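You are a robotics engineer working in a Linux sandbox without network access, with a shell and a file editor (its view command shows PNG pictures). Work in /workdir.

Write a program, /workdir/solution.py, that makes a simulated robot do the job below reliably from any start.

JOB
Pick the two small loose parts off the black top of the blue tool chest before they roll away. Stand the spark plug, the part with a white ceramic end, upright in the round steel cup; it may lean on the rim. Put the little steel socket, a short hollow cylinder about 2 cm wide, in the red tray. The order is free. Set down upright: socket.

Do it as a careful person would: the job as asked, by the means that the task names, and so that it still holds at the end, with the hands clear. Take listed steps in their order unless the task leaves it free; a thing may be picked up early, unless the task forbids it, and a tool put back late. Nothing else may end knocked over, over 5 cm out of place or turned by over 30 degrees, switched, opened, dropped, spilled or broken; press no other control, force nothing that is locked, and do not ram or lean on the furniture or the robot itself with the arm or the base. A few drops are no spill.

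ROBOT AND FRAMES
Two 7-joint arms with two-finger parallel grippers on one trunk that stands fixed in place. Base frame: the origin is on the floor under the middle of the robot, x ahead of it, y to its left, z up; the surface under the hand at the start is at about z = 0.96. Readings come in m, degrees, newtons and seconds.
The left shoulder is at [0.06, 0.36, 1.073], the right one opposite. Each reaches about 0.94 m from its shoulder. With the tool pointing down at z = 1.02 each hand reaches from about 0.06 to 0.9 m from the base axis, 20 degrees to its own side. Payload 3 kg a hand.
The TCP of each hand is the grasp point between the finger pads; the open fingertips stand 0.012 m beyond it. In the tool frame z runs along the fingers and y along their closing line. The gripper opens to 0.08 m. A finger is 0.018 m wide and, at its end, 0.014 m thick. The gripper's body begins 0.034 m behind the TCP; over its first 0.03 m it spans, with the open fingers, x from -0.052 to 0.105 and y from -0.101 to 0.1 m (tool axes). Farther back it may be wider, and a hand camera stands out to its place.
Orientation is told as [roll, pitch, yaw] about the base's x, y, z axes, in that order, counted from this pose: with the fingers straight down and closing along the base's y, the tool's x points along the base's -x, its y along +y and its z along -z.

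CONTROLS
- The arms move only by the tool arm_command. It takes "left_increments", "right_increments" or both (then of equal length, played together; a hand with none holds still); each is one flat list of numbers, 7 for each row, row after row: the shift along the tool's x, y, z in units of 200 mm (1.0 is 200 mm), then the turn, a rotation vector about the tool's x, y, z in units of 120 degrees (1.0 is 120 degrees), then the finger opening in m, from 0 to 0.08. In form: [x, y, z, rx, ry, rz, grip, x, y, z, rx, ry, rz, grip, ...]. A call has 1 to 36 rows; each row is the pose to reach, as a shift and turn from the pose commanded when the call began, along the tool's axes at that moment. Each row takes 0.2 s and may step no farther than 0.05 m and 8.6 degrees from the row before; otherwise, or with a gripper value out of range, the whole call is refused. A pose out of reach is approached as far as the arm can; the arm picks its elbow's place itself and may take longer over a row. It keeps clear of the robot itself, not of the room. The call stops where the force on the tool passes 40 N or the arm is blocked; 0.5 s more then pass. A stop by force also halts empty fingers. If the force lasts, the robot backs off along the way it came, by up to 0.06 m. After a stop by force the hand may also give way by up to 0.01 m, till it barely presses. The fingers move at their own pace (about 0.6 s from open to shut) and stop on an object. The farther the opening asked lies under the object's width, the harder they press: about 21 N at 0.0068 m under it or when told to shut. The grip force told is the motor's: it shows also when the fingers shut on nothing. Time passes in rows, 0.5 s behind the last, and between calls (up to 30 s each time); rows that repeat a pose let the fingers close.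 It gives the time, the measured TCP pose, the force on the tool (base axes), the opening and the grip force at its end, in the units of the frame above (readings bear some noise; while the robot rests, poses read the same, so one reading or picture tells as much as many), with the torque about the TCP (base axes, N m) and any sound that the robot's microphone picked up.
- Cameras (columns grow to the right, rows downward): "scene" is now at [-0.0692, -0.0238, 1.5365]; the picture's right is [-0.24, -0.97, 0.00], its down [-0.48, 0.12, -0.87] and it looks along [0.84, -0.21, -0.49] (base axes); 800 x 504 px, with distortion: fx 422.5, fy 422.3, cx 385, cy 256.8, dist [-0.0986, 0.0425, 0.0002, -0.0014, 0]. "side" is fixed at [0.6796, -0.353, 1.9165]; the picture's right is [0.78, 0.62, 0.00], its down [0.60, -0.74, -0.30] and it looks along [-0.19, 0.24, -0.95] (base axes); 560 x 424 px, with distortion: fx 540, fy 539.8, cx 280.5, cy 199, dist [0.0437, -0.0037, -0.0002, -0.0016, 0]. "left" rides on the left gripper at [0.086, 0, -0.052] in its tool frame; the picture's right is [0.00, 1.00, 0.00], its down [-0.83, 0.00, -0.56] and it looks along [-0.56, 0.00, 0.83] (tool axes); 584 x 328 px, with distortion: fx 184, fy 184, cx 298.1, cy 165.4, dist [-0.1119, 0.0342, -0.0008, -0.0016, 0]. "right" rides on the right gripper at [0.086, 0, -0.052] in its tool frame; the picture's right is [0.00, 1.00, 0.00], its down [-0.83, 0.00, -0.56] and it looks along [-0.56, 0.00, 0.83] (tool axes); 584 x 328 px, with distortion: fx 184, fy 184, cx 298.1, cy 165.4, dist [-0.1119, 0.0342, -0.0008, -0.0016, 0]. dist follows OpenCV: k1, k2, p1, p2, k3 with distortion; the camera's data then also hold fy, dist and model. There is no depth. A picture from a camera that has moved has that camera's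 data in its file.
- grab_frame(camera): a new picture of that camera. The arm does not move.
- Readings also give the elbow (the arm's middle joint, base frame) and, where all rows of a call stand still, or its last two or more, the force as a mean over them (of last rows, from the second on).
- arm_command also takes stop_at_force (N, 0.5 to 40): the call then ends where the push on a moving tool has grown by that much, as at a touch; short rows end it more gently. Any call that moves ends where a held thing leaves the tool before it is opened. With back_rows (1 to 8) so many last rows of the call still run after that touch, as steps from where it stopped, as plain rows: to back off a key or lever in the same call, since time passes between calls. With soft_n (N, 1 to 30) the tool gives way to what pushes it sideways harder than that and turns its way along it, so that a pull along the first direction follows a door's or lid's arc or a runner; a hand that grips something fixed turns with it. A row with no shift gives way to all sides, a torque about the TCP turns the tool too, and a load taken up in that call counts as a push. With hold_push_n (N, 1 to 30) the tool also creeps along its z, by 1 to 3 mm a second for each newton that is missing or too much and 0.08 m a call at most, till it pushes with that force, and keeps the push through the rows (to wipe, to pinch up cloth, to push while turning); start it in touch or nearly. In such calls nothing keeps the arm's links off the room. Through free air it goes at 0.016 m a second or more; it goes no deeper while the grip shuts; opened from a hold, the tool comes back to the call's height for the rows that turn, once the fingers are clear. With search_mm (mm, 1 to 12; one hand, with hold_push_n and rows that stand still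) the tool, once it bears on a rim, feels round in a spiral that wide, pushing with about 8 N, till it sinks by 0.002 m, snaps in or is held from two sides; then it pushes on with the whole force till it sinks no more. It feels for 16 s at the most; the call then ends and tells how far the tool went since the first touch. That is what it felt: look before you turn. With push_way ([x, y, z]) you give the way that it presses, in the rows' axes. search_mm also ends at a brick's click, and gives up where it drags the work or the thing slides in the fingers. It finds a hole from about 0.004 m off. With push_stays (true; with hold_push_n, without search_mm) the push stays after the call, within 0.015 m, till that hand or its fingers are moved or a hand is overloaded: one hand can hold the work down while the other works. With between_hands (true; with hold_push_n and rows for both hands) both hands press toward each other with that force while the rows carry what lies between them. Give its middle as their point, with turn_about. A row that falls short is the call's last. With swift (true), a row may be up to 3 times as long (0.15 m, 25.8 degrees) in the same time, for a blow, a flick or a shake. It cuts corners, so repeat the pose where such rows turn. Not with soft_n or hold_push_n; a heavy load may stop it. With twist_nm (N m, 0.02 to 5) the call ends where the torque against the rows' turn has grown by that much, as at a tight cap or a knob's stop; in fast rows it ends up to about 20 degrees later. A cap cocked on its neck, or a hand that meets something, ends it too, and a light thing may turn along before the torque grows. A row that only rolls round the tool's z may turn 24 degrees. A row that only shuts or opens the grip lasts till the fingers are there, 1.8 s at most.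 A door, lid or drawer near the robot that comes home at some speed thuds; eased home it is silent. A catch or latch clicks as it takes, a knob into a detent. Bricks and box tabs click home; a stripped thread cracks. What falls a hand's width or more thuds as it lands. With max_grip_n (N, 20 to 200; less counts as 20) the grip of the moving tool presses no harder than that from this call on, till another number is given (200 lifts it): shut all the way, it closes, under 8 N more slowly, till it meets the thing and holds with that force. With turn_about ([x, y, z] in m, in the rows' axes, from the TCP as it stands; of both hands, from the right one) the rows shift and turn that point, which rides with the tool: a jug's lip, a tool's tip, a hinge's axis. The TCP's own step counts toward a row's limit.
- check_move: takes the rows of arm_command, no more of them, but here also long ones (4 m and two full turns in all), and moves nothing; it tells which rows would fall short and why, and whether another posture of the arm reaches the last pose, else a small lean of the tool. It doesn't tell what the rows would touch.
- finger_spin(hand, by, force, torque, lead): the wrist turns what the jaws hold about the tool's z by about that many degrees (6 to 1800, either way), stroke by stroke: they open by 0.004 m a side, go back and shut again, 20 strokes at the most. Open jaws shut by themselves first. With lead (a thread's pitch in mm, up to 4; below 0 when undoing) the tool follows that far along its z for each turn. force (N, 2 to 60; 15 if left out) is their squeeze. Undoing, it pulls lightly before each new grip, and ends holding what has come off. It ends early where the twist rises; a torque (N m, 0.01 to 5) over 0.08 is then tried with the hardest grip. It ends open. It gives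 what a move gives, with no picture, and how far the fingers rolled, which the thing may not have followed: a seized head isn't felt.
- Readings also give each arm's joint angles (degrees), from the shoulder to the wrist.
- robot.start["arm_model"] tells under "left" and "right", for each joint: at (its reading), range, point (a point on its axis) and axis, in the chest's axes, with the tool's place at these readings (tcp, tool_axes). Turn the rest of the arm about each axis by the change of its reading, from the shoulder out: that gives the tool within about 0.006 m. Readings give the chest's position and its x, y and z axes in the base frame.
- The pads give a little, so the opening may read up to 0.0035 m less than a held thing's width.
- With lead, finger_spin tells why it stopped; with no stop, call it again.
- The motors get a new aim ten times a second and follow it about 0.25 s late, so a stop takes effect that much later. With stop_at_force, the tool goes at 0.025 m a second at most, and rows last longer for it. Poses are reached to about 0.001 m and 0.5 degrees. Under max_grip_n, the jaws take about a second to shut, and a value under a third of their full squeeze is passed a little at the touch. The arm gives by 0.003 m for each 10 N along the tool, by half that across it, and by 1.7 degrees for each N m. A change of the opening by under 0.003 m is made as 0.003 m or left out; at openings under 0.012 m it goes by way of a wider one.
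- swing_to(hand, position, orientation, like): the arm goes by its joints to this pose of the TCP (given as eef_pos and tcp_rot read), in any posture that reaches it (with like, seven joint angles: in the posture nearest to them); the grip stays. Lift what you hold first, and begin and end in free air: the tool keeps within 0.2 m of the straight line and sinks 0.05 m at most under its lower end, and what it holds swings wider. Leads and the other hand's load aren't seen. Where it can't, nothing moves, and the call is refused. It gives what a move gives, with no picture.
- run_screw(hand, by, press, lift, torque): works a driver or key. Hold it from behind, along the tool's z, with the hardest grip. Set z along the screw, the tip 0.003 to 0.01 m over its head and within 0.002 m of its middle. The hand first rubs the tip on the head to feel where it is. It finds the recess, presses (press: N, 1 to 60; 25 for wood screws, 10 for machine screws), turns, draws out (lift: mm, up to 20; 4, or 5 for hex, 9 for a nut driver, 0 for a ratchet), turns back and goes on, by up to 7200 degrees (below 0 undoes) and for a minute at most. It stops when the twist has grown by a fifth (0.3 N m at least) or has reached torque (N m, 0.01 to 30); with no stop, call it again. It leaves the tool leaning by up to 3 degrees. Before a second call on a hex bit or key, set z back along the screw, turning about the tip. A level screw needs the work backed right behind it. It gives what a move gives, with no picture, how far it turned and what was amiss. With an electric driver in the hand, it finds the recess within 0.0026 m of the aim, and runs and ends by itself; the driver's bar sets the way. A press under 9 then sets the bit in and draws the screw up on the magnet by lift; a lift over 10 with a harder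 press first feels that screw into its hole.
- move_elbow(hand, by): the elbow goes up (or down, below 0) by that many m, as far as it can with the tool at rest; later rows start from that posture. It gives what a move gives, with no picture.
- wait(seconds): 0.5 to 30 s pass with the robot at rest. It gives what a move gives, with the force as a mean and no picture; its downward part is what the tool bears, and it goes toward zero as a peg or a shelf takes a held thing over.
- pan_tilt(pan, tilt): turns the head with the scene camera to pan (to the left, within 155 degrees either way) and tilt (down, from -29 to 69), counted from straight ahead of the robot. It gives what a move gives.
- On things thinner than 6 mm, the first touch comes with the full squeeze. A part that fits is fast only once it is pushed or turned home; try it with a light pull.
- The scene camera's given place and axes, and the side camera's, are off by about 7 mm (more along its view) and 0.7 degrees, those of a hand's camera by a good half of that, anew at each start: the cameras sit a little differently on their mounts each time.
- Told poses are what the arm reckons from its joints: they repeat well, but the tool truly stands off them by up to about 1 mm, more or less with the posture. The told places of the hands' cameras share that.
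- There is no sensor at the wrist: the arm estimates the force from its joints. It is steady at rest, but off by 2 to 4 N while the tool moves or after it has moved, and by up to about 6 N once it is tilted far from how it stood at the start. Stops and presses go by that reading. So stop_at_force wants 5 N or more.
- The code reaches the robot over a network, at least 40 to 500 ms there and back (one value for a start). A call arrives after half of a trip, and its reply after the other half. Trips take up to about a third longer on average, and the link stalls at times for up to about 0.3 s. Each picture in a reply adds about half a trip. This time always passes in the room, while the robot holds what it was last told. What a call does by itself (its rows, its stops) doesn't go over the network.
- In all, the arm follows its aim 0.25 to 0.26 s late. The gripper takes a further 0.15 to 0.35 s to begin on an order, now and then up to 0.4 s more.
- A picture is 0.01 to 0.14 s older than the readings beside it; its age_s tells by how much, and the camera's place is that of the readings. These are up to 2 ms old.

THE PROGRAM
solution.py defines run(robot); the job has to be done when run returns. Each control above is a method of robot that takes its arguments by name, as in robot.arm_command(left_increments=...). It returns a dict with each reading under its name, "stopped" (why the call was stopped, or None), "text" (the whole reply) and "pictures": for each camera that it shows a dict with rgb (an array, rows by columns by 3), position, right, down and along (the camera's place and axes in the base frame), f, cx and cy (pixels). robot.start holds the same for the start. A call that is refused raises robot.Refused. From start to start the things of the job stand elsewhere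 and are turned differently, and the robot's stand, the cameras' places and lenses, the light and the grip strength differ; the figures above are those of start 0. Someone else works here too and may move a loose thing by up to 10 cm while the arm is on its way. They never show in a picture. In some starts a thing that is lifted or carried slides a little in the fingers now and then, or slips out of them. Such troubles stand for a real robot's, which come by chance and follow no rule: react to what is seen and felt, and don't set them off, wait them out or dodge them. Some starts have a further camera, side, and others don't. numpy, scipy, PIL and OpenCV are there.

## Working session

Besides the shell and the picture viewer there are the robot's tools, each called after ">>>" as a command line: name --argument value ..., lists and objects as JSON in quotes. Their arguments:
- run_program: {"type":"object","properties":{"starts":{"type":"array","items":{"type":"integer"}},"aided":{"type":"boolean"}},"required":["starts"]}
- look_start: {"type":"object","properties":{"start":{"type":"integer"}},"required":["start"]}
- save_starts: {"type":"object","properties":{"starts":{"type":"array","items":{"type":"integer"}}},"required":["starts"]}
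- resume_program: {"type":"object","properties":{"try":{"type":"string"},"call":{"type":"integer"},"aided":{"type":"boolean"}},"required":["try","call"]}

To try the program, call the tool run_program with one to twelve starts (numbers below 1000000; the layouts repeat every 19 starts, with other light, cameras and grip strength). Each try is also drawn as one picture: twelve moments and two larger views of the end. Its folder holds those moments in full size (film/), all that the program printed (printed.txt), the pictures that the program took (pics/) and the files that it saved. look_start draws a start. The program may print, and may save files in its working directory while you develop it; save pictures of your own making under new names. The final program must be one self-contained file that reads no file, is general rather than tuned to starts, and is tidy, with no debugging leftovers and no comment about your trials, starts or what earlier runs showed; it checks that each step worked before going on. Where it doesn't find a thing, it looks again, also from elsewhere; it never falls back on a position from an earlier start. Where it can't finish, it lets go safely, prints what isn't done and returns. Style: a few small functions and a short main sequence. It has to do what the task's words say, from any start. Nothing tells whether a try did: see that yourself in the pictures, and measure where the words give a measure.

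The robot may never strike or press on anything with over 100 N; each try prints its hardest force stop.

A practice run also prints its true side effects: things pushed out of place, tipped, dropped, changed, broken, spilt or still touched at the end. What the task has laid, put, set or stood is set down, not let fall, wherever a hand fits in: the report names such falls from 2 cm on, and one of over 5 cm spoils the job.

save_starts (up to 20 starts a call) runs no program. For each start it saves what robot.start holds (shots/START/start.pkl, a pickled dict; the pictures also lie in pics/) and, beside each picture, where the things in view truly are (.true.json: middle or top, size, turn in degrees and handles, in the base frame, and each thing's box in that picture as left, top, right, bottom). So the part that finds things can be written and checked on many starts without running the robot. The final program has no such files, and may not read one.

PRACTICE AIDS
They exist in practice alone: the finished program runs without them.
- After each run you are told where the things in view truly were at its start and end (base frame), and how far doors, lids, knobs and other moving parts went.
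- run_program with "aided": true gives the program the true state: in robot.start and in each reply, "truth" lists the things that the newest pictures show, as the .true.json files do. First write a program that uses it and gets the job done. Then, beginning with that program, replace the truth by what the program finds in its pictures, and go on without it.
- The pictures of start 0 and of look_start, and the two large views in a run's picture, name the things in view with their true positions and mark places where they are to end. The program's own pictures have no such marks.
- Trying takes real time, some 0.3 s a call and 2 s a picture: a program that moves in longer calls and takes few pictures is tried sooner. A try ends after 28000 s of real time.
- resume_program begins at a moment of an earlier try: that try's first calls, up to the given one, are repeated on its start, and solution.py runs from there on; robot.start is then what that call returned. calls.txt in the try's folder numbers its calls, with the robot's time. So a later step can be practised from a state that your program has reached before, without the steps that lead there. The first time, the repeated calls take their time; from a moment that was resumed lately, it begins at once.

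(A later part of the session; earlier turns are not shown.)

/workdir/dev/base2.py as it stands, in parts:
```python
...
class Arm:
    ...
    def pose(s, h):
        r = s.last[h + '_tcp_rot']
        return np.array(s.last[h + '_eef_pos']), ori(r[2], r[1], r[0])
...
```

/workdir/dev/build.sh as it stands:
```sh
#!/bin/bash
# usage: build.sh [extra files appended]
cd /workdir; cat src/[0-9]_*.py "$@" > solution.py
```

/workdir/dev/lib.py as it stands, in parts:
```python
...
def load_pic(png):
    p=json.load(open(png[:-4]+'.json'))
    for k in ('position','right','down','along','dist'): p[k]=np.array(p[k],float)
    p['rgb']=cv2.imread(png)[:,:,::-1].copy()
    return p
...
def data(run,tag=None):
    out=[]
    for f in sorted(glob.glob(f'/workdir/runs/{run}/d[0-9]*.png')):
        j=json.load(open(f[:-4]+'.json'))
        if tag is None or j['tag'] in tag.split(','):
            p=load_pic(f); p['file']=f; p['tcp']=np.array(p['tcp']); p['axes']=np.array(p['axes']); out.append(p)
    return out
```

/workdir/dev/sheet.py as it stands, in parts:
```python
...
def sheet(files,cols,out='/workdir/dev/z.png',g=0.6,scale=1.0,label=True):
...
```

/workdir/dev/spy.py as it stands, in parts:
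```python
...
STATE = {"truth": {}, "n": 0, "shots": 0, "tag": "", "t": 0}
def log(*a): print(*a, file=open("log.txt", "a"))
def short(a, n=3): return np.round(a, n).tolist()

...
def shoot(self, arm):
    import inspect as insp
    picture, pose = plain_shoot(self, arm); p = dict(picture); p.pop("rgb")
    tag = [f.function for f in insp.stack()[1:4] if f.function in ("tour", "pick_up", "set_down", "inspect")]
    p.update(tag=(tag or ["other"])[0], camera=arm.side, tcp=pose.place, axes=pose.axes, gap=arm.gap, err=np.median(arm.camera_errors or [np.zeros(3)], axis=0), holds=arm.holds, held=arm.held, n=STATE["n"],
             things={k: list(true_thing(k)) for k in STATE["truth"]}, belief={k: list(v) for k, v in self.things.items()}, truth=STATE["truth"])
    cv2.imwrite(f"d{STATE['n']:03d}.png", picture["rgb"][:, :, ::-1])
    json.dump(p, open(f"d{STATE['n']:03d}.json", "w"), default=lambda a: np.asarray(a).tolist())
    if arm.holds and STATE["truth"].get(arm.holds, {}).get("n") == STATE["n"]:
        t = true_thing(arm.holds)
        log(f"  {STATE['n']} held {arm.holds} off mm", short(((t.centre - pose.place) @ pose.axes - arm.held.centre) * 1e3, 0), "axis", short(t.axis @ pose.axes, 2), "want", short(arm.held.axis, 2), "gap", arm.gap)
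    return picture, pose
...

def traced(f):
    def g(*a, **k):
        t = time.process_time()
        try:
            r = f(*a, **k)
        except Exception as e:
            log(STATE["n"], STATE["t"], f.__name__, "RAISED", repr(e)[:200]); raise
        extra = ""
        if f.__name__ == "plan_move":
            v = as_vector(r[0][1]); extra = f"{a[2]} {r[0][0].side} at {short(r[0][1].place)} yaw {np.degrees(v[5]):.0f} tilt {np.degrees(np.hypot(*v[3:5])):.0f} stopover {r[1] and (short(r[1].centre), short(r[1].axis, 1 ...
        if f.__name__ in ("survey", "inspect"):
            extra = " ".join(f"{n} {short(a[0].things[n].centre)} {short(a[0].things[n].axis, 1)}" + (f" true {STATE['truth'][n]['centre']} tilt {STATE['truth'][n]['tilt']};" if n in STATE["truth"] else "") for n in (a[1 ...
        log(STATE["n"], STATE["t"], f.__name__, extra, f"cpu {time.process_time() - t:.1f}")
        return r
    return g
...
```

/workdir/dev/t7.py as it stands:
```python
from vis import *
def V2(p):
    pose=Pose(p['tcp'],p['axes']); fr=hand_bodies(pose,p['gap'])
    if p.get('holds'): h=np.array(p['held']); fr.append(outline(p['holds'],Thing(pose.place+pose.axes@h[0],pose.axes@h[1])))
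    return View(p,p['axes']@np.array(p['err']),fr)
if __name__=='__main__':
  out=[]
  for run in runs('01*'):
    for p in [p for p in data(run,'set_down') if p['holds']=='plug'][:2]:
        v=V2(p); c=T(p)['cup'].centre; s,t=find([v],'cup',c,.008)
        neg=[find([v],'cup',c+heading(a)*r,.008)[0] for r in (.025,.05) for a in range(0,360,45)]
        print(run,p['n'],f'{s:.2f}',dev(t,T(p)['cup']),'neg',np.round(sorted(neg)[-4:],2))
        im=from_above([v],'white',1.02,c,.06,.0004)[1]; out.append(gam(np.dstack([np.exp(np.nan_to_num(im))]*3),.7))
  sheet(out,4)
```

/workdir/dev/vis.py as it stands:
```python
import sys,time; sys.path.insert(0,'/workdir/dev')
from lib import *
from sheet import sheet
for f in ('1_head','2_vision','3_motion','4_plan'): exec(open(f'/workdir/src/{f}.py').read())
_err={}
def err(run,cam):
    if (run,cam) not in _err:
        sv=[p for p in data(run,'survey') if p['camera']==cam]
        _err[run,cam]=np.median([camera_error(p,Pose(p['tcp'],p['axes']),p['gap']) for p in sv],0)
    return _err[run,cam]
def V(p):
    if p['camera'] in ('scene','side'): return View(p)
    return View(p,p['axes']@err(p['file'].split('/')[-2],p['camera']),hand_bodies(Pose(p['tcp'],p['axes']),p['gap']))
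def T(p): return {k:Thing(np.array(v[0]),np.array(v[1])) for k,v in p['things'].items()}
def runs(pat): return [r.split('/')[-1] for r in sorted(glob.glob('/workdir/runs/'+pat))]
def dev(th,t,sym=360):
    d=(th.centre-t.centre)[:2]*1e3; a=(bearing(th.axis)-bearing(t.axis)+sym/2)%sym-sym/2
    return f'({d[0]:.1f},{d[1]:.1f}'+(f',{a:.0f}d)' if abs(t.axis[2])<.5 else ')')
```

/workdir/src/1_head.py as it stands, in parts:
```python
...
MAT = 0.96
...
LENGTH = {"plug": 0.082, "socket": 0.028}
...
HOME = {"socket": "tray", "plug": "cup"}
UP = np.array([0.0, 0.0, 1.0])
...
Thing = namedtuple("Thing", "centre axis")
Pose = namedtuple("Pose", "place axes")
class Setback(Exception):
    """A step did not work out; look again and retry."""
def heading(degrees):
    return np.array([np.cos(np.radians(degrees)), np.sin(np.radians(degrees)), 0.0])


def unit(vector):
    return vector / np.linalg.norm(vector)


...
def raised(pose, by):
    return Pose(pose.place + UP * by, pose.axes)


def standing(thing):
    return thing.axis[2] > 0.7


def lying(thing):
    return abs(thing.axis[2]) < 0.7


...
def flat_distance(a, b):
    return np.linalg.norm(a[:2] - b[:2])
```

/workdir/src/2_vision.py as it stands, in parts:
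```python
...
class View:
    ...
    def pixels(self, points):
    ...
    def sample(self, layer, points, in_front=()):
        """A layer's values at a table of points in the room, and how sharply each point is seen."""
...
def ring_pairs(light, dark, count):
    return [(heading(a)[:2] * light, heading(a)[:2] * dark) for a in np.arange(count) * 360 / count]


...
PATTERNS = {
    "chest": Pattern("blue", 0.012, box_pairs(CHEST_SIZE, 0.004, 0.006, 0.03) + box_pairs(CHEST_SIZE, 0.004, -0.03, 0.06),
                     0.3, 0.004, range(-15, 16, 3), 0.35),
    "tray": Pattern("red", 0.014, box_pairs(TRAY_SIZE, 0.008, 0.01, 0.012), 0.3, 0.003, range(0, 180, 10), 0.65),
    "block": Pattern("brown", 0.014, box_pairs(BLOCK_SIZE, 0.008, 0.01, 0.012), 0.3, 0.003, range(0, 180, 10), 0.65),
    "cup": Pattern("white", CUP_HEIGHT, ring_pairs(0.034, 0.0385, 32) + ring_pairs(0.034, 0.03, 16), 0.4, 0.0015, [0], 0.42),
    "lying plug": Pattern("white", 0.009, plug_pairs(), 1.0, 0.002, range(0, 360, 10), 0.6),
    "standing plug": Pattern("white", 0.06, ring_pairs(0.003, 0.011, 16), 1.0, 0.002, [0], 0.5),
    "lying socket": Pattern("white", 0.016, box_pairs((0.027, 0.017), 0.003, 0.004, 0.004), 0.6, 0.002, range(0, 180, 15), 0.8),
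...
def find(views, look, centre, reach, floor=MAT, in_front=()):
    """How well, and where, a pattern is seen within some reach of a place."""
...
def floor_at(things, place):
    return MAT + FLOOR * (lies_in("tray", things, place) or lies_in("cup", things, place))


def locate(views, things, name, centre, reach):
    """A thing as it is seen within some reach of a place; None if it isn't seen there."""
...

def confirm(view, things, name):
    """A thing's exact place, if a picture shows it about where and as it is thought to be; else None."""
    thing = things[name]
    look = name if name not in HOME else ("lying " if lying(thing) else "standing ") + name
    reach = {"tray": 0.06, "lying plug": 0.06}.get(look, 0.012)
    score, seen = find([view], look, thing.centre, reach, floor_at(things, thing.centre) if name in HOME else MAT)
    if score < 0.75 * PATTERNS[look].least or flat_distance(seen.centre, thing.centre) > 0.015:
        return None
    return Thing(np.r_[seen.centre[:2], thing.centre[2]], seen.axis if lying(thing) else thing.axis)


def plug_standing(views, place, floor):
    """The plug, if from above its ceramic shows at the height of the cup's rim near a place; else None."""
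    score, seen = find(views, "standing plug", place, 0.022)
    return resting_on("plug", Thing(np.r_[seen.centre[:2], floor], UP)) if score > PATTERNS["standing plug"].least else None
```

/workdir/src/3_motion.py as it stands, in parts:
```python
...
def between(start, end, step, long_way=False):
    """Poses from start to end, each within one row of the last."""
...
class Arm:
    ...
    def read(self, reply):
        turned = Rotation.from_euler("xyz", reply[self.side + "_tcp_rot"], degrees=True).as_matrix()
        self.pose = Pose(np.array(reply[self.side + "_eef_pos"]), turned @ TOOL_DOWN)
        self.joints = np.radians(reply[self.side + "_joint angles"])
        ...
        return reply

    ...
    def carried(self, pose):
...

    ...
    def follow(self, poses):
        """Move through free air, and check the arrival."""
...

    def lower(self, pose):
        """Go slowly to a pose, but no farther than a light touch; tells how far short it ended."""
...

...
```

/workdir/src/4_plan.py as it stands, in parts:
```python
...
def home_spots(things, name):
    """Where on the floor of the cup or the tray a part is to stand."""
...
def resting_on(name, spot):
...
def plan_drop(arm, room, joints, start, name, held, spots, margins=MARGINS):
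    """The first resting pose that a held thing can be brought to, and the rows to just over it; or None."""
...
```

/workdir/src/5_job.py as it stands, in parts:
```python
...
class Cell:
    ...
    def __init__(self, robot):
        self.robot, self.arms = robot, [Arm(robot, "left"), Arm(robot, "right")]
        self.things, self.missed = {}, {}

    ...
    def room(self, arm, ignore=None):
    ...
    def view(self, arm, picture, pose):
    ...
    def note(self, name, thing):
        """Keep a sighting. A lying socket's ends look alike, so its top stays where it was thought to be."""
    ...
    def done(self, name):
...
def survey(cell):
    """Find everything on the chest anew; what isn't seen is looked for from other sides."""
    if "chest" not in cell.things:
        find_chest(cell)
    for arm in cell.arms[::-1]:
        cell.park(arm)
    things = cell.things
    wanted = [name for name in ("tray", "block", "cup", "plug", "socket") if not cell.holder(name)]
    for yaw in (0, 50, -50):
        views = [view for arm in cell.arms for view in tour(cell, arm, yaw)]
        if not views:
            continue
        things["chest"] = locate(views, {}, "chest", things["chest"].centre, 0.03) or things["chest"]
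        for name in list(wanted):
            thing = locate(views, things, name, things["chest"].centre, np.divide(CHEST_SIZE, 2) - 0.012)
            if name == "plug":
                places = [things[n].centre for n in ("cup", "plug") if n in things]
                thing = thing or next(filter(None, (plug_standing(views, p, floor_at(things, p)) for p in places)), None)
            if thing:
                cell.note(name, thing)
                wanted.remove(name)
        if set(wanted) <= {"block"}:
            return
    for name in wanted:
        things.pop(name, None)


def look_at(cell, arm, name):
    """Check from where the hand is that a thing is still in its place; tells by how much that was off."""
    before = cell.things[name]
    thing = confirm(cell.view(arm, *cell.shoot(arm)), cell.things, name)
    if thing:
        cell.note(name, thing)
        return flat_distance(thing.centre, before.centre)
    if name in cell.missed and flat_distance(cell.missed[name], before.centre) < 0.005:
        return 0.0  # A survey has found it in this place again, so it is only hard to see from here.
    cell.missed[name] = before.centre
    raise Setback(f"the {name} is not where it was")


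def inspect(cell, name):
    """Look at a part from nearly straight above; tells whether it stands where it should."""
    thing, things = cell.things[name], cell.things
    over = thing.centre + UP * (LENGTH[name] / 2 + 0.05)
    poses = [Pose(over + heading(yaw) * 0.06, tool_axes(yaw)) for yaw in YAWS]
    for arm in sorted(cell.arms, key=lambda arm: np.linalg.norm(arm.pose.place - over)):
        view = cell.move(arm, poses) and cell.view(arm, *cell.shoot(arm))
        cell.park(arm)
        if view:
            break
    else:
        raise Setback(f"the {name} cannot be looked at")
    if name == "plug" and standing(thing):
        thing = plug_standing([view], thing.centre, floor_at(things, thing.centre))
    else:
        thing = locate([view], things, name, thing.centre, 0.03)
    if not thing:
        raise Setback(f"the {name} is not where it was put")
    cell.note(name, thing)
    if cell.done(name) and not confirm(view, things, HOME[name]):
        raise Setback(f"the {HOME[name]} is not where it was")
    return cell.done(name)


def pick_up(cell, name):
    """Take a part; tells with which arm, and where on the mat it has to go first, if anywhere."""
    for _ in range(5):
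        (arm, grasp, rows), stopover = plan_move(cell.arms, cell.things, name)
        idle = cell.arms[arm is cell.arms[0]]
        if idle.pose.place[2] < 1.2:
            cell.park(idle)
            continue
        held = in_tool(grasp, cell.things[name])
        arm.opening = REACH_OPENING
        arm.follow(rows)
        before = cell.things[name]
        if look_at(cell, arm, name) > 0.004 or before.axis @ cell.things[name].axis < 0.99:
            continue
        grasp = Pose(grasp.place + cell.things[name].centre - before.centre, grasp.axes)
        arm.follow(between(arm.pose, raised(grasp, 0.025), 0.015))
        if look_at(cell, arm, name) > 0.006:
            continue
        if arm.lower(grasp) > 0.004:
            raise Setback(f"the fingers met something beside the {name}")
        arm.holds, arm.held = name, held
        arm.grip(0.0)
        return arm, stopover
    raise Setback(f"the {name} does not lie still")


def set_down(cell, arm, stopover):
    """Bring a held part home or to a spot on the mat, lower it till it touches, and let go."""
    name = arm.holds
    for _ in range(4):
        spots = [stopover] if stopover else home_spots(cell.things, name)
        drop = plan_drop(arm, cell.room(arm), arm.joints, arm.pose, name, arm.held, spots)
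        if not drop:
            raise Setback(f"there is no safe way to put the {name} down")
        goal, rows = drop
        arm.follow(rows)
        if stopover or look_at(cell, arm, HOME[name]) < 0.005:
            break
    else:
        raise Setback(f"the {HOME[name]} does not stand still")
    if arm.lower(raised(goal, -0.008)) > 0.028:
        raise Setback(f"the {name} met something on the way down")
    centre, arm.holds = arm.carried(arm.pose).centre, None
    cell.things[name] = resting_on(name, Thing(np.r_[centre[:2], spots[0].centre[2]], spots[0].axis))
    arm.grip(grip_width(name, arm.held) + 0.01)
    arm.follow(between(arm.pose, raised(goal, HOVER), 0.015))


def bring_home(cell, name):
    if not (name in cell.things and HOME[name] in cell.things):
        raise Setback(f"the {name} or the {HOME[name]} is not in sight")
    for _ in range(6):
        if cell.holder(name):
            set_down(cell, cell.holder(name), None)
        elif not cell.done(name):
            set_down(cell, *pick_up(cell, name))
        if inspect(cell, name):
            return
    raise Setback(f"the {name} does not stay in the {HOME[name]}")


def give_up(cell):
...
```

```bash
cd /workdir; for s in 28 27; do cut -c1-230 runs/012_start$s/log.txt; echo; done; grep -n "1v tray" runs/012_start28/find.txt runs/012_start27/find.txt | cut -c1-150
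```

```text
16 31.7 survey socket [0.747, -0.019, 0.974] [-0.0, -0.0, -1.0] true [0.747, -0.019, 0.974] tilt 0; plug [0.669, -0.3, 0.969] [1.0, 0.0, 0.0] true [0.669, -0.3, 0.969] tilt 90; cpu 3.6
16 31.7 plan_move socket right at [0.747, -0.019, 0.981] yaw 0 tilt 25 stopover ([0.703, -0.021, 0.96], [0.0, 1.0, 0.0]) cpu 1.9
18 40.2 pick_up RAISED Setback('the socket is not where it was')
34 73.3 survey socket [0.659, 0.016, 0.974] [-0.0, -0.0, -1.0] true [0.658, 0.017, 0.974] tilt 0; plug [0.668, -0.301, 0.969] [1.0, 0.0, 0.0] true [0.669, -0.3, 0.969] tilt 90; cpu 3.3
34 73.3 plan_move socket left at [0.659, 0.016, 0.981] yaw 0 tilt 25 stopover ([0.664, 0.019, 0.96], [0.7, 0.7, 0.0]) cpu 1.0
40 86.8 pick_up  cpu 1.1
44 102.9 set_down  cpu 0.1
48 115.7 inspect socket [0.663, 0.018, 0.969] [0.7, 0.7, 0.0] true [0.663, 0.018, 0.968] tilt 90; cpu 0.1
48 115.7 plan_move socket left at [0.668, 0.024, 0.977] yaw 48 tilt 45 stopover None cpu 0.2
54 126.9 pick_up  cpu 0.3
55 128.6 set_down RAISED Setback('the socket is not in the fingers')
71 161.8 survey socket [0.701, 0.048, 0.969] [0.7, 0.7, 0.0] true [0.701, 0.049, 0.969] tilt 90; plug [0.669, -0.301, 0.969] [1.0, 0.0, 0.0] true [0.669, -0.3, 0.969] tilt 90; cpu 3.6
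71 161.8 plan_move socket left at [0.706, 0.053, 0.977] yaw 42 tilt 40 stopover None cpu 0.3
77 174.8 pick_up  cpu 0.4
  79 held socket off mm [-1.0, -0.0, -1.0] axis [-0.35, -0.05, -0.94] want [-0.77, -0.0, -0.64] gap 0.0181
  81 held socket off mm [-2.0, 0.0, 2.0] axis [-0.3, -0.18, -0.94] want [-0.77, -0.0, -0.64] gap 0.0162
81 188.1 set_down RAISED Setback('the tray is not where it was')
  85 held socket off mm [-3.0, -0.0, 2.0] axis [0.77, -0.29, -0.57] want [-0.77, -0.0, -0.64] gap 0.0162
  87 held socket off mm [-2.0, -0.0, 4.0] axis [0.74, -0.27, -0.61] want [-0.77, -0.0, -0.64] gap 0.0162
  89 held socket off mm [-2.0, -1.0, 3.0] axis [0.74, -0.27, -0.62] want [-0.77, -0.0, -0.64] gap 0.0162
97 219.3 survey socket [0.7, 0.049, 0.969] [0.8, 0.7, 0.0] true [0.452, 0.389, 1.266] tilt 52; plug [0.669, -0.3, 0.969] [1.0, 0.0, 0.0] true [0.669, -0.3, 0.969] tilt 90; cpu 2.2
  99 held socket off mm [0.0, 1.0, 10.0] axis [-0.37, -0.13, -0.92] want [-0.77, -0.0, -0.64] gap 0.0159
99 224.3 set_down RAISED Setback('the tray is not where it was')
  103 held socket off mm [1.0, 0.0, 11.0] axis [0.7, -0.27, -0.65] want [-0.77, -0.0, -0.64] gap 0.0159
111 249.9 survey socket [0.7, 0.049, 0.969] [0.8, 0.7, 0.0] true [0.449, 0.39, 1.258] tilt 49; plug [0.668, -0.3, 0.969] [1.0, 0.0, 0.0] true [0.669, -0.3, 0.969] tilt 90; cpu 2.0
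  113 held socket off mm [0.0, -0.0, 11.0] axis [-0.38, -0.11, -0.92] want [-0.77, -0.0, -0.64] gap 0.0159
116 263.7 set_down  cpu 0.2
120 274.1 inspect socket [0.542, 0.148, 0.978] [0.0, 0.0, 1.0] true [0.541, 0.148, 0.978] tilt 0; cpu 0.2
120 274.1 plan_move plug right at [0.695, -0.3, 0.977] yaw 0 tilt 30 stopover None cpu 0.1
126 284.4 pick_up  cpu 0.3
  128 held plug off mm [-0.0, -0.0, -0.0] axis [-0.87, 0.04, -0.5] want [-0.87, -0.0, -0.5] gap 0.0095
131 298.3 set_down  cpu 0.2
135 308.0 inspect plug [0.534, -0.174, 1.005] [0.0, 0.0, 1.0] true [0.535, -0.177, 1.004] tilt 23; cpu 0.1
138 316.1 inspect socket [0.542, 0.148, 0.978] [0.0, 0.0, 1.0] true [0.541, 0.148, 0.978] tilt 0; cpu 0.1

17 32.3 survey socket [0.52, -0.118, 0.974] [-0.0, -0.0, -1.0] true [0.519, -0.117, 0.974] tilt 0; plug [0.619, -0.301, 0.969] [1.0, 0.0, 0.0] true [0.619, -0.3, 0.969] tilt 90; cpu 3.6
17 32.3 plan_move socket left at [0.52, -0.118, 0.981] yaw -105 tilt 25 stopover ([0.575, -0.102, 0.96], [1.0, 0.0, 0.0]) cpu 9.0
23 54.5 pick_up  cpu 9.1
27 69.0 set_down  cpu 0.1
31 83.3 inspect socket [0.57, -0.105, 0.969] [1.0, -0.0, 0.0] true [0.569, -0.105, 0.968] tilt 90; cpu 0.1
31 83.3 plan_move socket right at [0.577, -0.105, 0.977] yaw -0 tilt 45 stopover None cpu 0.2
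37 94.0 pick_up  cpu 0.3
38 95.3 set_down RAISED Setback('the socket is not in the fingers')
54 127.4 survey socket [0.566, -0.118, 0.969] [1.0, 0.1, 0.0] true [0.567, -0.121, 0.968] tilt 90; plug [0.619, -0.3, 0.969] [1.0, 0.0, 0.0] true [0.619, -0.3, 0.969] tilt 90; cpu 3.5
54 127.4 plan_move socket right at [0.573, -0.117, 0.977] yaw 3 tilt 45 stopover None cpu 0.2
60 139.7 pick_up  cpu 0.3
  62 held socket off mm [-1.0, -1.0, 2.0] axis [0.43, 0.09, 0.9] want [-0.71, -0.0, -0.71] gap 0.0157
62 144.0 set_down RAISED Setback('the tray is not where it was')
  73 held socket off mm [-0.0, -0.0, 1.0] axis [-0.67, 0.26, 0.69] want [-0.71, -0.0, -0.71] gap 0.0157
  75 held socket off mm [0.0, -1.0, 2.0] axis [-0.67, 0.26, 0.69] want [-0.71, -0.0, -0.71] gap 0.0157
  77 held socket off mm [-0.0, -0.0, 2.0] axis [-0.67, 0.26, 0.7] want [-0.71, -0.0, -0.71] gap 0.0157
78 175.5 survey socket [0.568, -0.121, 0.969] [1.0, 0.0, 0.0] true [0.45, -0.39, 1.268] tilt 134; plug [0.619, -0.3, 0.969] [1.0, 0.0, 0.0] true [0.619, -0.3, 0.969] tilt 90; cpu 2.3
  80 held socket off mm [-1.0, -1.0, 2.0] axis [0.4, 0.11, 0.91] want [-0.71, -0.0, -0.71] gap 0.0157
83 191.1 set_down  cpu 0.2
86 199.9 inspect socket [0.694, 0.048, 0.978] [0.0, 0.0, 1.0] true [0.693, 0.048, 0.978] tilt 180; cpu 0.2
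86 199.9 plan_move plug right at [0.646, -0.3, 0.977] yaw 0 tilt 30 stopover None cpu 0.7
92 210.2 pick_up  cpu 0.8
  94 held plug off mm [-0.0, -1.0, 1.0] axis [-0.86, 0.03, -0.5] want [-0.87, -0.0, -0.5] gap 0.0092
97 226.6 set_down  cpu 0.7
101 237.0 inspect plug [0.436, -0.152, 1.005] [0.0, 0.0, 1.0] true [0.435, -0.153, 1.005] tilt 0; cpu 0.1
104 247.2 inspect RAISED Setback('the socket is not where it was put')
121 278.2 survey socket [0.655, 0.069, 0.978] [0.0, 0.0, 1.0] true [0.655, 0.07, 0.978] tilt 180; plug [0.435, -0.151, 1.005] [0.0, 0.0, 1.0] true [0.435, -0.153, 1.005] tilt 0; cpu 3.4
124 288.7 inspect socket [0.656, 0.069, 0.978] [0.0, 0.0, 1.0] true [0.655, 0.07, 0.978] tilt 180; cpu 0.1
127 296.0 inspect plug [0.437, -0.153, 1.005] [0.0, 0.0, 1.0] true [0.435, -0.153, 1.005] tilt 0; cpu 0.1
130 305.4 inspect socket [0.656, 0.069, 0.978] [0.0, 0.0, 1.0] true [0.655, 0.07, 0.978] tilt 180; cpu 0.2

runs/012_start28/find.txt:33:79 1v tray r0.06 0.76 [0.537, 0.14] 111 ('err', [-1.5, -4.6], 'tilt', 0)
runs/012_start28/find.txt:34:81 1v tray r0.06 0.85 [0.551, 0.159] 110 ('err', [12.6, 13.8], 'tilt', 0)
runs/012_start28/find.txt:40:99 1v tray r0.06 0.83 [0.549, 0.159] 110 ('err', [11.4, 13.7], 'tilt', 0)
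runs/012_start28/find.txt:46:113 1v tray r0.06 0.84 [0.549, 0.159] 110 ('err', [11.1, 13.8], 'tilt', 0)
runs/012_start28/find.txt:51:120 1v tray r0.06 0.79 [0.544, 0.145] 110 ('err', [6.0, -0.0], 'tilt', 0)
runs/012_start28/find.txt:61:138 1v tray r0.06 0.75 [0.544, 0.145] 111 ('err', [5.6, -0.1], 'tilt', 0)
runs/012_start27/find.txt:25:62 1v tray r0.06 0.76 [0.715, 0.051] 8 ('err', [20.9, 1.3], 'tilt', 0)
runs/012_start27/find.txt:31:80 1v tray r0.06 0.76 [0.714, 0.052] 8 ('err', [19.9, 1.5], 'tilt', 0)
runs/012_start27/find.txt:36:86 1v tray r0.06 0.75 [0.698, 0.047] 8 ('err', [4.0, -3.4], 'tilt', 0)
runs/012_start27/find.txt:59:124 1v tray r0.06 0.95 [0.7, 0.049] 8 ('err', [5.6, -2.2], 'tilt', 0)
runs/012_start27/find.txt:66:130 1v tray r0.06 0.94 [0.7, 0.049] 8 ('err', [5.6, -2.0], 'tilt', 0)
```

View /workdir/runs/012_start27/film.png

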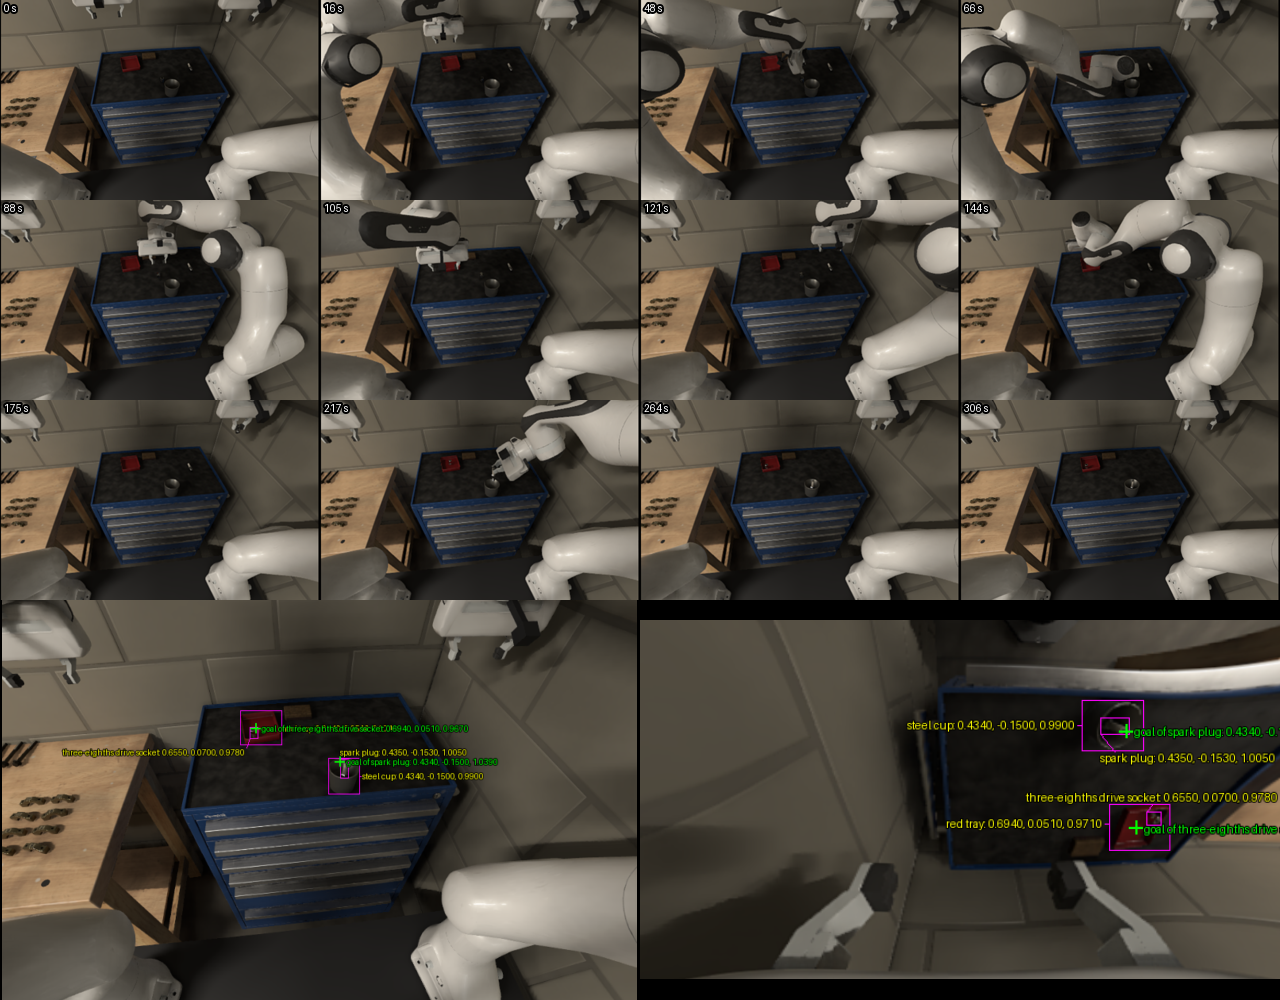

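```bash
cd /workdir; sed -n '50,56p;73,80p' runs/012_start28/spy.txt | cut -c1-260; echo; sed -n '33,39p;56,62p' runs/012_start27/spy.txt | cut -c1-260; tail -5 runs/012_start27/calls.txt | cut -c1-200
```

```text
50 grab_frame left
51 122.8 arm_command left 4 [0.667, 0.024, 1.0017] [-0.2, 44.7, 47.8] [1.7, -0.2, -0.6] [10.6, 42.3, 11.2, 71.2, 33.4, 87.0, 60.1] 0.0443  
52 grab_frame left
53 125.5 arm_command left 9 [0.6672, 0.024, 0.9767] [0.2, 45.3, 48.0] [0.7, 0.1, -0.8] [10.6, 44.1, 11.2, 71.8, 33.6, 85.5, 58.8] 0.0443  
54 126.9 arm_command left 2 [0.667, 0.0239, 0.9771] [0.2, 45.3, 48.2] [-0.2, 0.3, -1.0] [10.6, 43.9, 11.2, 72.0, 33.6, 85.4, 58.9] 0.0181  
55 128.6 arm_command left 28 [0.6639, 0.0253, 1.0508] [-2.3, 44.8, 45.4] [0.2, 1.0, -0.5] [9.8, 39.1, 11.9, 69.8, 33.7, 90.3, 61.1] 0.0 stopped in row 5 (left hand): the held thing left the tool; the commanded pose is now the  
56 129.8 arm_command right 3 [0.4498, -0.3892, 1.2804] [-0.1, 0.0, 0.0] [-1.7, -1.9, 0.4] [-7.9, -28.4, 2.7, 116.2, 1.1, 92.3, -5.5] 0.0799  
73 grab_frame left
74 170.6 arm_command left 4 [0.706, 0.0537, 1.0026] [-0.2, 40.0, 42.4] [1.6, -0.8, -0.6] [7.2, 52.6, 16.6, 52.6, 21.7, 95.6, 60.6] 0.044  
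75 grab_frame left
76 173.3 arm_command left 9 [0.7056, 0.0532, 0.9764] [-0.1, 40.0, 42.4] [0.5, 0.2, 0.3] [7.3, 53.3, 16.3, 55.1, 21.6, 92.8, 59.2] 0.044  
77 174.8 arm_command left 2 [0.7059, 0.0534, 0.9767] [0.4, 40.2, 42.5] [0.1, -0.1, 0.7] [7.4, 54.1, 16.3, 53.6, 21.5, 93.9, 59.5] 0.0181  
78 181.1 arm_command left 27 [0.5358, 0.1518, 1.0629] [0.0, -35.2, -74.7] [0.9, 1.2, -1.2] [-8.1, -11.8, 24.9, 137.4, 51.9, 45.3, -92.9] 0.0181  
79 grab_frame left
80 188.1 arm_command left 30 [0.5338, 0.1356, 1.0633] [-0.2, -35.0, 59.6] [-0.4, -1.0, -1.0] [-56.8, -40.2, 83.2, 126.2, 6.1, 56.0, 82.0] 0.0162  

33 grab_frame right
34 89.4 arm_command right 4 [0.5762, -0.1048, 1.0021] [0.0, 45.1, 0.1] [1.1, -1.5, -1.2] [11.1, 38.2, 13.2, 74.6, 9.5, 109.7, 24.3] 0.044  
35 grab_frame right
36 92.0 arm_command right 9 [0.5757, -0.1046, 0.9765] [-0.1, 45.1, -0.4] [0.4, -1.8, -0.3] [11.1, 39.2, 13.0, 76.7, 9.5, 106.5, 24.0] 0.044  
37 94.0 arm_command right 2 [0.5755, -0.1046, 0.9766] [-0.1, 44.8, -0.4] [0.0, 0.0, -0.3] [11.2, 38.8, 13.0, 77.2, 9.4, 106.0, 24.0] 0.0181  
38 95.3 arm_command right 17 [0.5755, -0.1044, 1.0472] [-0.1, 44.6, -0.4] [-0.7, -1.5, -1.7] [11.0, 36.1, 13.4, 71.4, 10.4, 114.2, 26.0] 0.0 stopped in row 3 (right hand): the held thing left the tool; the commanded pose is now the 
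39 99.2 arm_command right 16 [0.4496, -0.3901, 1.28] [0.0, -0.1, -0.1] [-0.3, 1.7, 0.2] [-2.9, -28.5, -1.1, 116.3, -0.6, 92.1, -3.8] 0.0  
56 grab_frame right
57 135.0 arm_command right 4 [0.5738, -0.1199, 1.0023] [0.1, 45.2, 2.9] [-0.2, -0.9, 0.9] [9.3, 37.3, 14.9, 76.2, 6.8, 110.0, 21.7] 0.044  
58 grab_frame right
59 137.7 arm_command right 9 [0.574, -0.1216, 0.9768] [0.1, 45.2, 3.4] [1.5, -0.9, 2.5] [9.4, 38.5, 14.6, 77.8, 6.1, 107.3, 20.6] 0.044  
60 139.7 arm_command right 2 [0.5741, -0.1215, 0.9778] [0.1, 45.2, 3.4] [1.1, -1.4, 4.6] [9.4, 38.6, 14.6, 77.6, 6.1, 107.4, 20.7] 0.0159  
61 144.0 arm_command right 18 [0.6898, 0.0488, 1.0623] [-0.2, -35.2, -0.2] [-1.7, 0.0, -2.0] [31.6, 24.5, 4.1, 95.3, -37.7, 36.2, 61.3] 0.0157  
62 grab_frame right
126 292.4 s grab_frame
127 296.0 s arm_command
128 300.7 s arm_command
129 300.9 s grab_frame
130 305.4 s arm_command
```

```bash
cd /workdir; cat > dev/crop.py <<'EOF'
from t7 import *
def crop(p,P,half=0.03,size=240,g=.6):
    v=V2(p); d=unit(P-v.place); r=unit(np.cross(d,UP)) if abs(d[2])<.995 else v.axes[0]; dn=np.cross(d,r)
    a=np.linspace(-half,half,size); pts=P+a[None,:,None]*r+a[:,None,None]*dn
    u,w=v.pixels(pts); im=gam(cv2.remap(p['rgb'],u,w,cv2.INTER_CUBIC),g)
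    cv2.putText(im,p['file'].split('/')[-2][4:]+' '+str(p['n']),(3,12),0,0.4,(255,255,0)); return im
def pic(run,n):
    p=load_pic(f'/workdir/runs/{run}/d{n:03d}.png'); p['file']=f'/workdir/runs/{run}/d{n:03d}.png'; p['tcp']=np.array(p['tcp']); p['axes']=np.array(p['axes']); return p
if __name__=='__main__':
    out=[]
    for run in runs('01[12]*'):
        for p in data(run,'inspect'):
            t=p['truth']['socket']
            if t['n']==p['n'] and flat_distance(np.array(t['centre']),p['tcp'])<.08 and t['tilt'] in (0,180) and len([o for o in out if o[0]==run])<3:
                im=crop(p,np.array(t['centre'])+UP*.014,.018); cv2.putText(im,str(t['tilt']),(3,230),0,0.5,(255,255,0)); out.append((run,im))
    sheet([o[1] for o in out],4)
EOF
cd dev; python crop.py
```

```text
(no output)
```

View /workdir/dev/z.png

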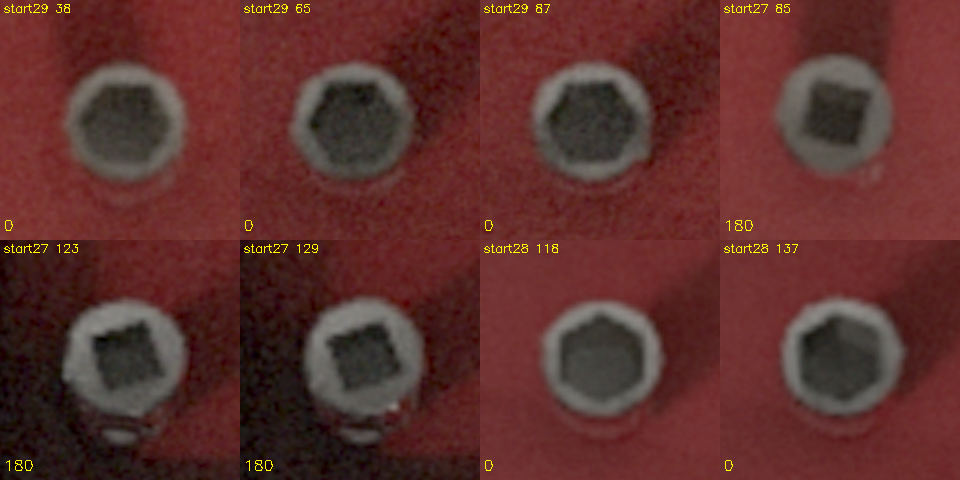

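```bash
cd /workdir; python - <<'EOF'
p='src/2_vision.py'; s=open(p).read()
a=s.index('def confirm('); b=s.index('def plug_standing(')
s=s[:a]+'''def confirm(view, things, name):
    """A thing as a picture shows it, if that is about where and as it is thought to be; else None."""
    thing = things[name]
    look = name if name not in HOME else ("lying " if lying(thing) else "standing ") + name
    reach, leeway = {"tray": (0.06, 0.03), "lying plug": (0.06, 0.015)}.get(look, (0.012, 0.015))
    score, seen = find([view], look, thing.centre, reach, floor_at(things, thing.centre) if name in HOME else MAT)
    if score < 0.75 * PATTERNS[look].least or flat_distance(seen.centre, thing.centre) > leeway:
        return None
    return Thing(np.r_[seen.centre[:2], thing.centre[2]], seen.axis if lying(thing) else thing.axis)


def hole_share(view, socket):
    """How dark the top of a standing socket is where its six-sided mouth is open, but the square hole in its foot is not."""
    circle = np.array([heading(a) for a in range(0, 360, 10)])
    rings = socket.centre + UP * LENGTH["socket"] / 2 + np.multiply.outer((0.003, 0.0056, 0.008), circle)
    hole, doubtful, wall = np.exp(view.sample("white", rings)[0]).mean(axis=1)
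    return (wall - doubtful) / (wall - hole)


'''+s[b:]
open(p,'w').write(s)
p='src/5_job.py'; s=open(p).read()
s=s.replace('''    if thing:
        cell.note(name, thing)
        return flat_distance(thing.centre, before.centre)
    if name in cell.missed and flat_distance(cell.missed[name], before.centre) < 0.005:
        return 0.0  # A survey has found it in this place again, so it is only hard to see from here.
    cell.missed[name] = before.centre
    raise Setback(f"the {name} is not where it was")
''','''    if thing:
        return thing
    if name in cell.missed and flat_distance(cell.missed[name], before.centre) < 0.005:
        return before  # A survey has found it in this place again, so it is only hard to see from here.
    cell.missed[name] = before.centre
    raise Setback(f"the {name} is not where it was")
''').replace('is still in its place; tells by how much that was off."""','is still in its place, and tell how it lies there."""')
s=s.replace('''        raise Setback(f"the {name} is not where it was put")
''','''        raise Setback(f"the {name} is not where it was put")
    if name == "socket" and standing(thing) and hole_share(view, thing) < 0.6:
        thing = Thing(thing.centre, -UP)
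''')
s=s.replace('''        if look_at(cell, arm, name) > 0.004 or before.axis @ cell.things[name].axis < 0.99:
            continue
        grasp = Pose(grasp.place + cell.things[name].centre - before.centre, grasp.axes)
        arm.follow(between(arm.pose, raised(grasp, 0.025), 0.015))
        if look_at(cell, arm, name) > 0.006:
            continue
''','''        cell.note(name, look_at(cell, arm, name))
        shift = cell.things[name].centre - before.centre
        if np.linalg.norm(shift) > 0.005 or before.axis @ cell.things[name].axis < 0.99:
            continue
        grasp = Pose(grasp.place + shift, grasp.axes)
        arm.follow(between(arm.pose, raised(grasp, 0.025), 0.015))
        seen = look_at(cell, arm, name)
        if abs((seen.centre - cell.things[name].centre) @ grasp.axes[:, 1]) > 0.006:
            cell.note(name, seen)
            continue
''')
a=s.index('    for _ in range(4):\n        spots'); b=s.index('    if arm.lower(raised(goal')
s=s[:a]+'''    spots = [stopover] if stopover else home_spots(cell.things, name)
    drop = plan_drop(arm, cell.room(arm), arm.joints, arm.pose, name, arm.held, spots)
    if not drop:
        raise Setback(f"there is no safe way to put the {name} down")
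    goal, rows = drop
    arm.follow(rows)
    if not stopover:
        look_at(cell, arm, HOME[name])
'''+s[b:]
open(p,'w').write(s)
p='dev/spy.py'; s=open(p).read()
s=s.replace('''"axis", short(t.axis @ pose.axes, 2), "want", short(arm.held.axis, 2), "gap"''','''"tilt", STATE["truth"][arm.holds]["tilt"], "want", round(np.degrees(np.arccos(np.clip(arm.carried(pose).axis[2], -1, 1)))), "gap"''')
s=s.replace('''def traced(f):''','''plain_hole = hole_share
def hole_share(view, socket):
    r = plain_hole(view, socket); log(f"  hole {r:.2f} tilt", STATE["truth"]["socket"]["tilt"]); return r

def traced(f):''')
open(p,'w').write(s)
EOF
cat > dev/t9.py <<'EOF'
from crop import *
for run in runs('01[12]*'):
    for p in data(run,'inspect'):
        t=T(p); v=V2(p); tr=p['truth']['socket']
        if tr['n']==p['n'] and flat_distance(t['socket'].centre,p['tcp'])<.08 and tr['tilt'] in (0,180):
            th=locate([v],t,'socket',t['socket'].centre,.03); print(run,p['n'],tr['tilt'],f'{hole_share(v,th):.2f}')
        if flat_distance(t['cup'].centre,p['tcp'])<.09: print(run,p['n'],'plug in cup',f"{find([v],'standing plug',t['cup'].centre,.022)[0]:.2f}",'cup',f"{find([v],'cup',t['cup'].centre,.012)[0]:.2f}")
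for run in runs('01[012]*'):
    ps=data(run,'tour')[:6]; vs=[V2(p) for p in ps]; c=T(ps[-1])['cup'].centre
    print(run,'empty cup',f"{find(vs,'standing plug',c,.022)[0]:.2f}",[round(find([v],'standing plug',c,.022)[0],2) for v in vs])
EOF
cd dev; python t9.py
```

```text
011_start29 38 0 0.73
011_start29 65 0 0.90
011_start29 87 0 0.92
011_start29 108 0 0.89
011_start29 129 0 0.93
011_start29 151 0 0.91
011_start29 172 0 0.94
011_start29 194 0 0.94
012_start27 85 180 0.11
012_start27 99 plug in cup 0.94 cup 0.92
012_start27 123 180 0.10
012_start27 126 plug in cup 0.95 cup 0.92
012_start27 129 180 0.10
012_start28 118 0 0.97
012_start28 133 plug in cup 0.82 cup 0.90
012_start28 137 0 0.90
010_start27 empty cup 0.61 [0.46, 0.0, 0.0, 0.57, 0.0, 0.0]
010_start4 empty cup 0.29 [0.53, 0.5, 0.0, 0.48, 0.54, 0.28]
010_start5 empty cup 0.52 [0.0, 0.36, 0.42, 0.47, 0.49, 0.44]
011_start28 empty cup 0.37 [0.61, 0.51, 0.0, 0.59, 0.24, 0.0]
011_start29 empty cup 0.45 [0.0, 0.34, 0.5, 0.43, 0.47, 0.51]
011_start30 empty cup 0.62 [0.44, 0.62, 0.0, 0.69, 0.61, 0.0]
012_start27 empty cup 0.60 [0.48, 0.0, 0.0, 0.54, 0.0, 0.0]
012_start28 empty cup 0.38 [0.62, 0.52, 0.0, 0.61, 0.24, 0.0]
```

```bash
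cd /workdir; python - <<'EOF'
p='src/2_vision.py'; s=open(p).read()
s=s.replace('ring_pairs(0.003, 0.011, 16), 1.0, 0.002, [0], 0.5)','ring_pairs(0.003, 0.011, 16), 1.0, 0.002, [0], 0.72)')
open(p,'w').write(s)
p='src/5_job.py'; s=open(p).read()
s=s.replace('hole_share(view, thing) < 0.6','hole_share(view, thing) < 0.45')
s=s.replace('self.things, self.missed = {}, {}','self.things, self.missed, self.checked = {}, {}, set()')
s=s.replace('''    for name in wanted:
        things.pop(name, None)
''','''    for name in wanted:
        things.pop(name, None)
    if "plug" in wanted and "cup" in things:  # The one place left; it is looked into before it counts.
        things["plug"] = resting_on("plug", home_spots(things, "plug")[0])
''')
s=s.replace('''    thing, things = cell.things[name], cell.things
''','''    thing, things = cell.things[name], cell.things
    cell.checked.discard(name)
''')
s=s.replace('''    if cell.done(name) and not confirm(view, things, HOME[name]):
        raise Setback(f"the {HOME[name]} is not where it was")
    return cell.done(name)
''','''    if not cell.done(name):
        return False
    if not confirm(view, things, HOME[name]):
        raise Setback(f"the {HOME[name]} is not where it was")
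    cell.checked.add(name)
    return True
''')
s=s.replace('if not cell.done(name):\n            print','if not (cell.done(name) and name in cell.checked):\n            print')
open(p,'w').write(s)
EOF
dev/build.sh dev/spy.py
```

```text
(no output)
```

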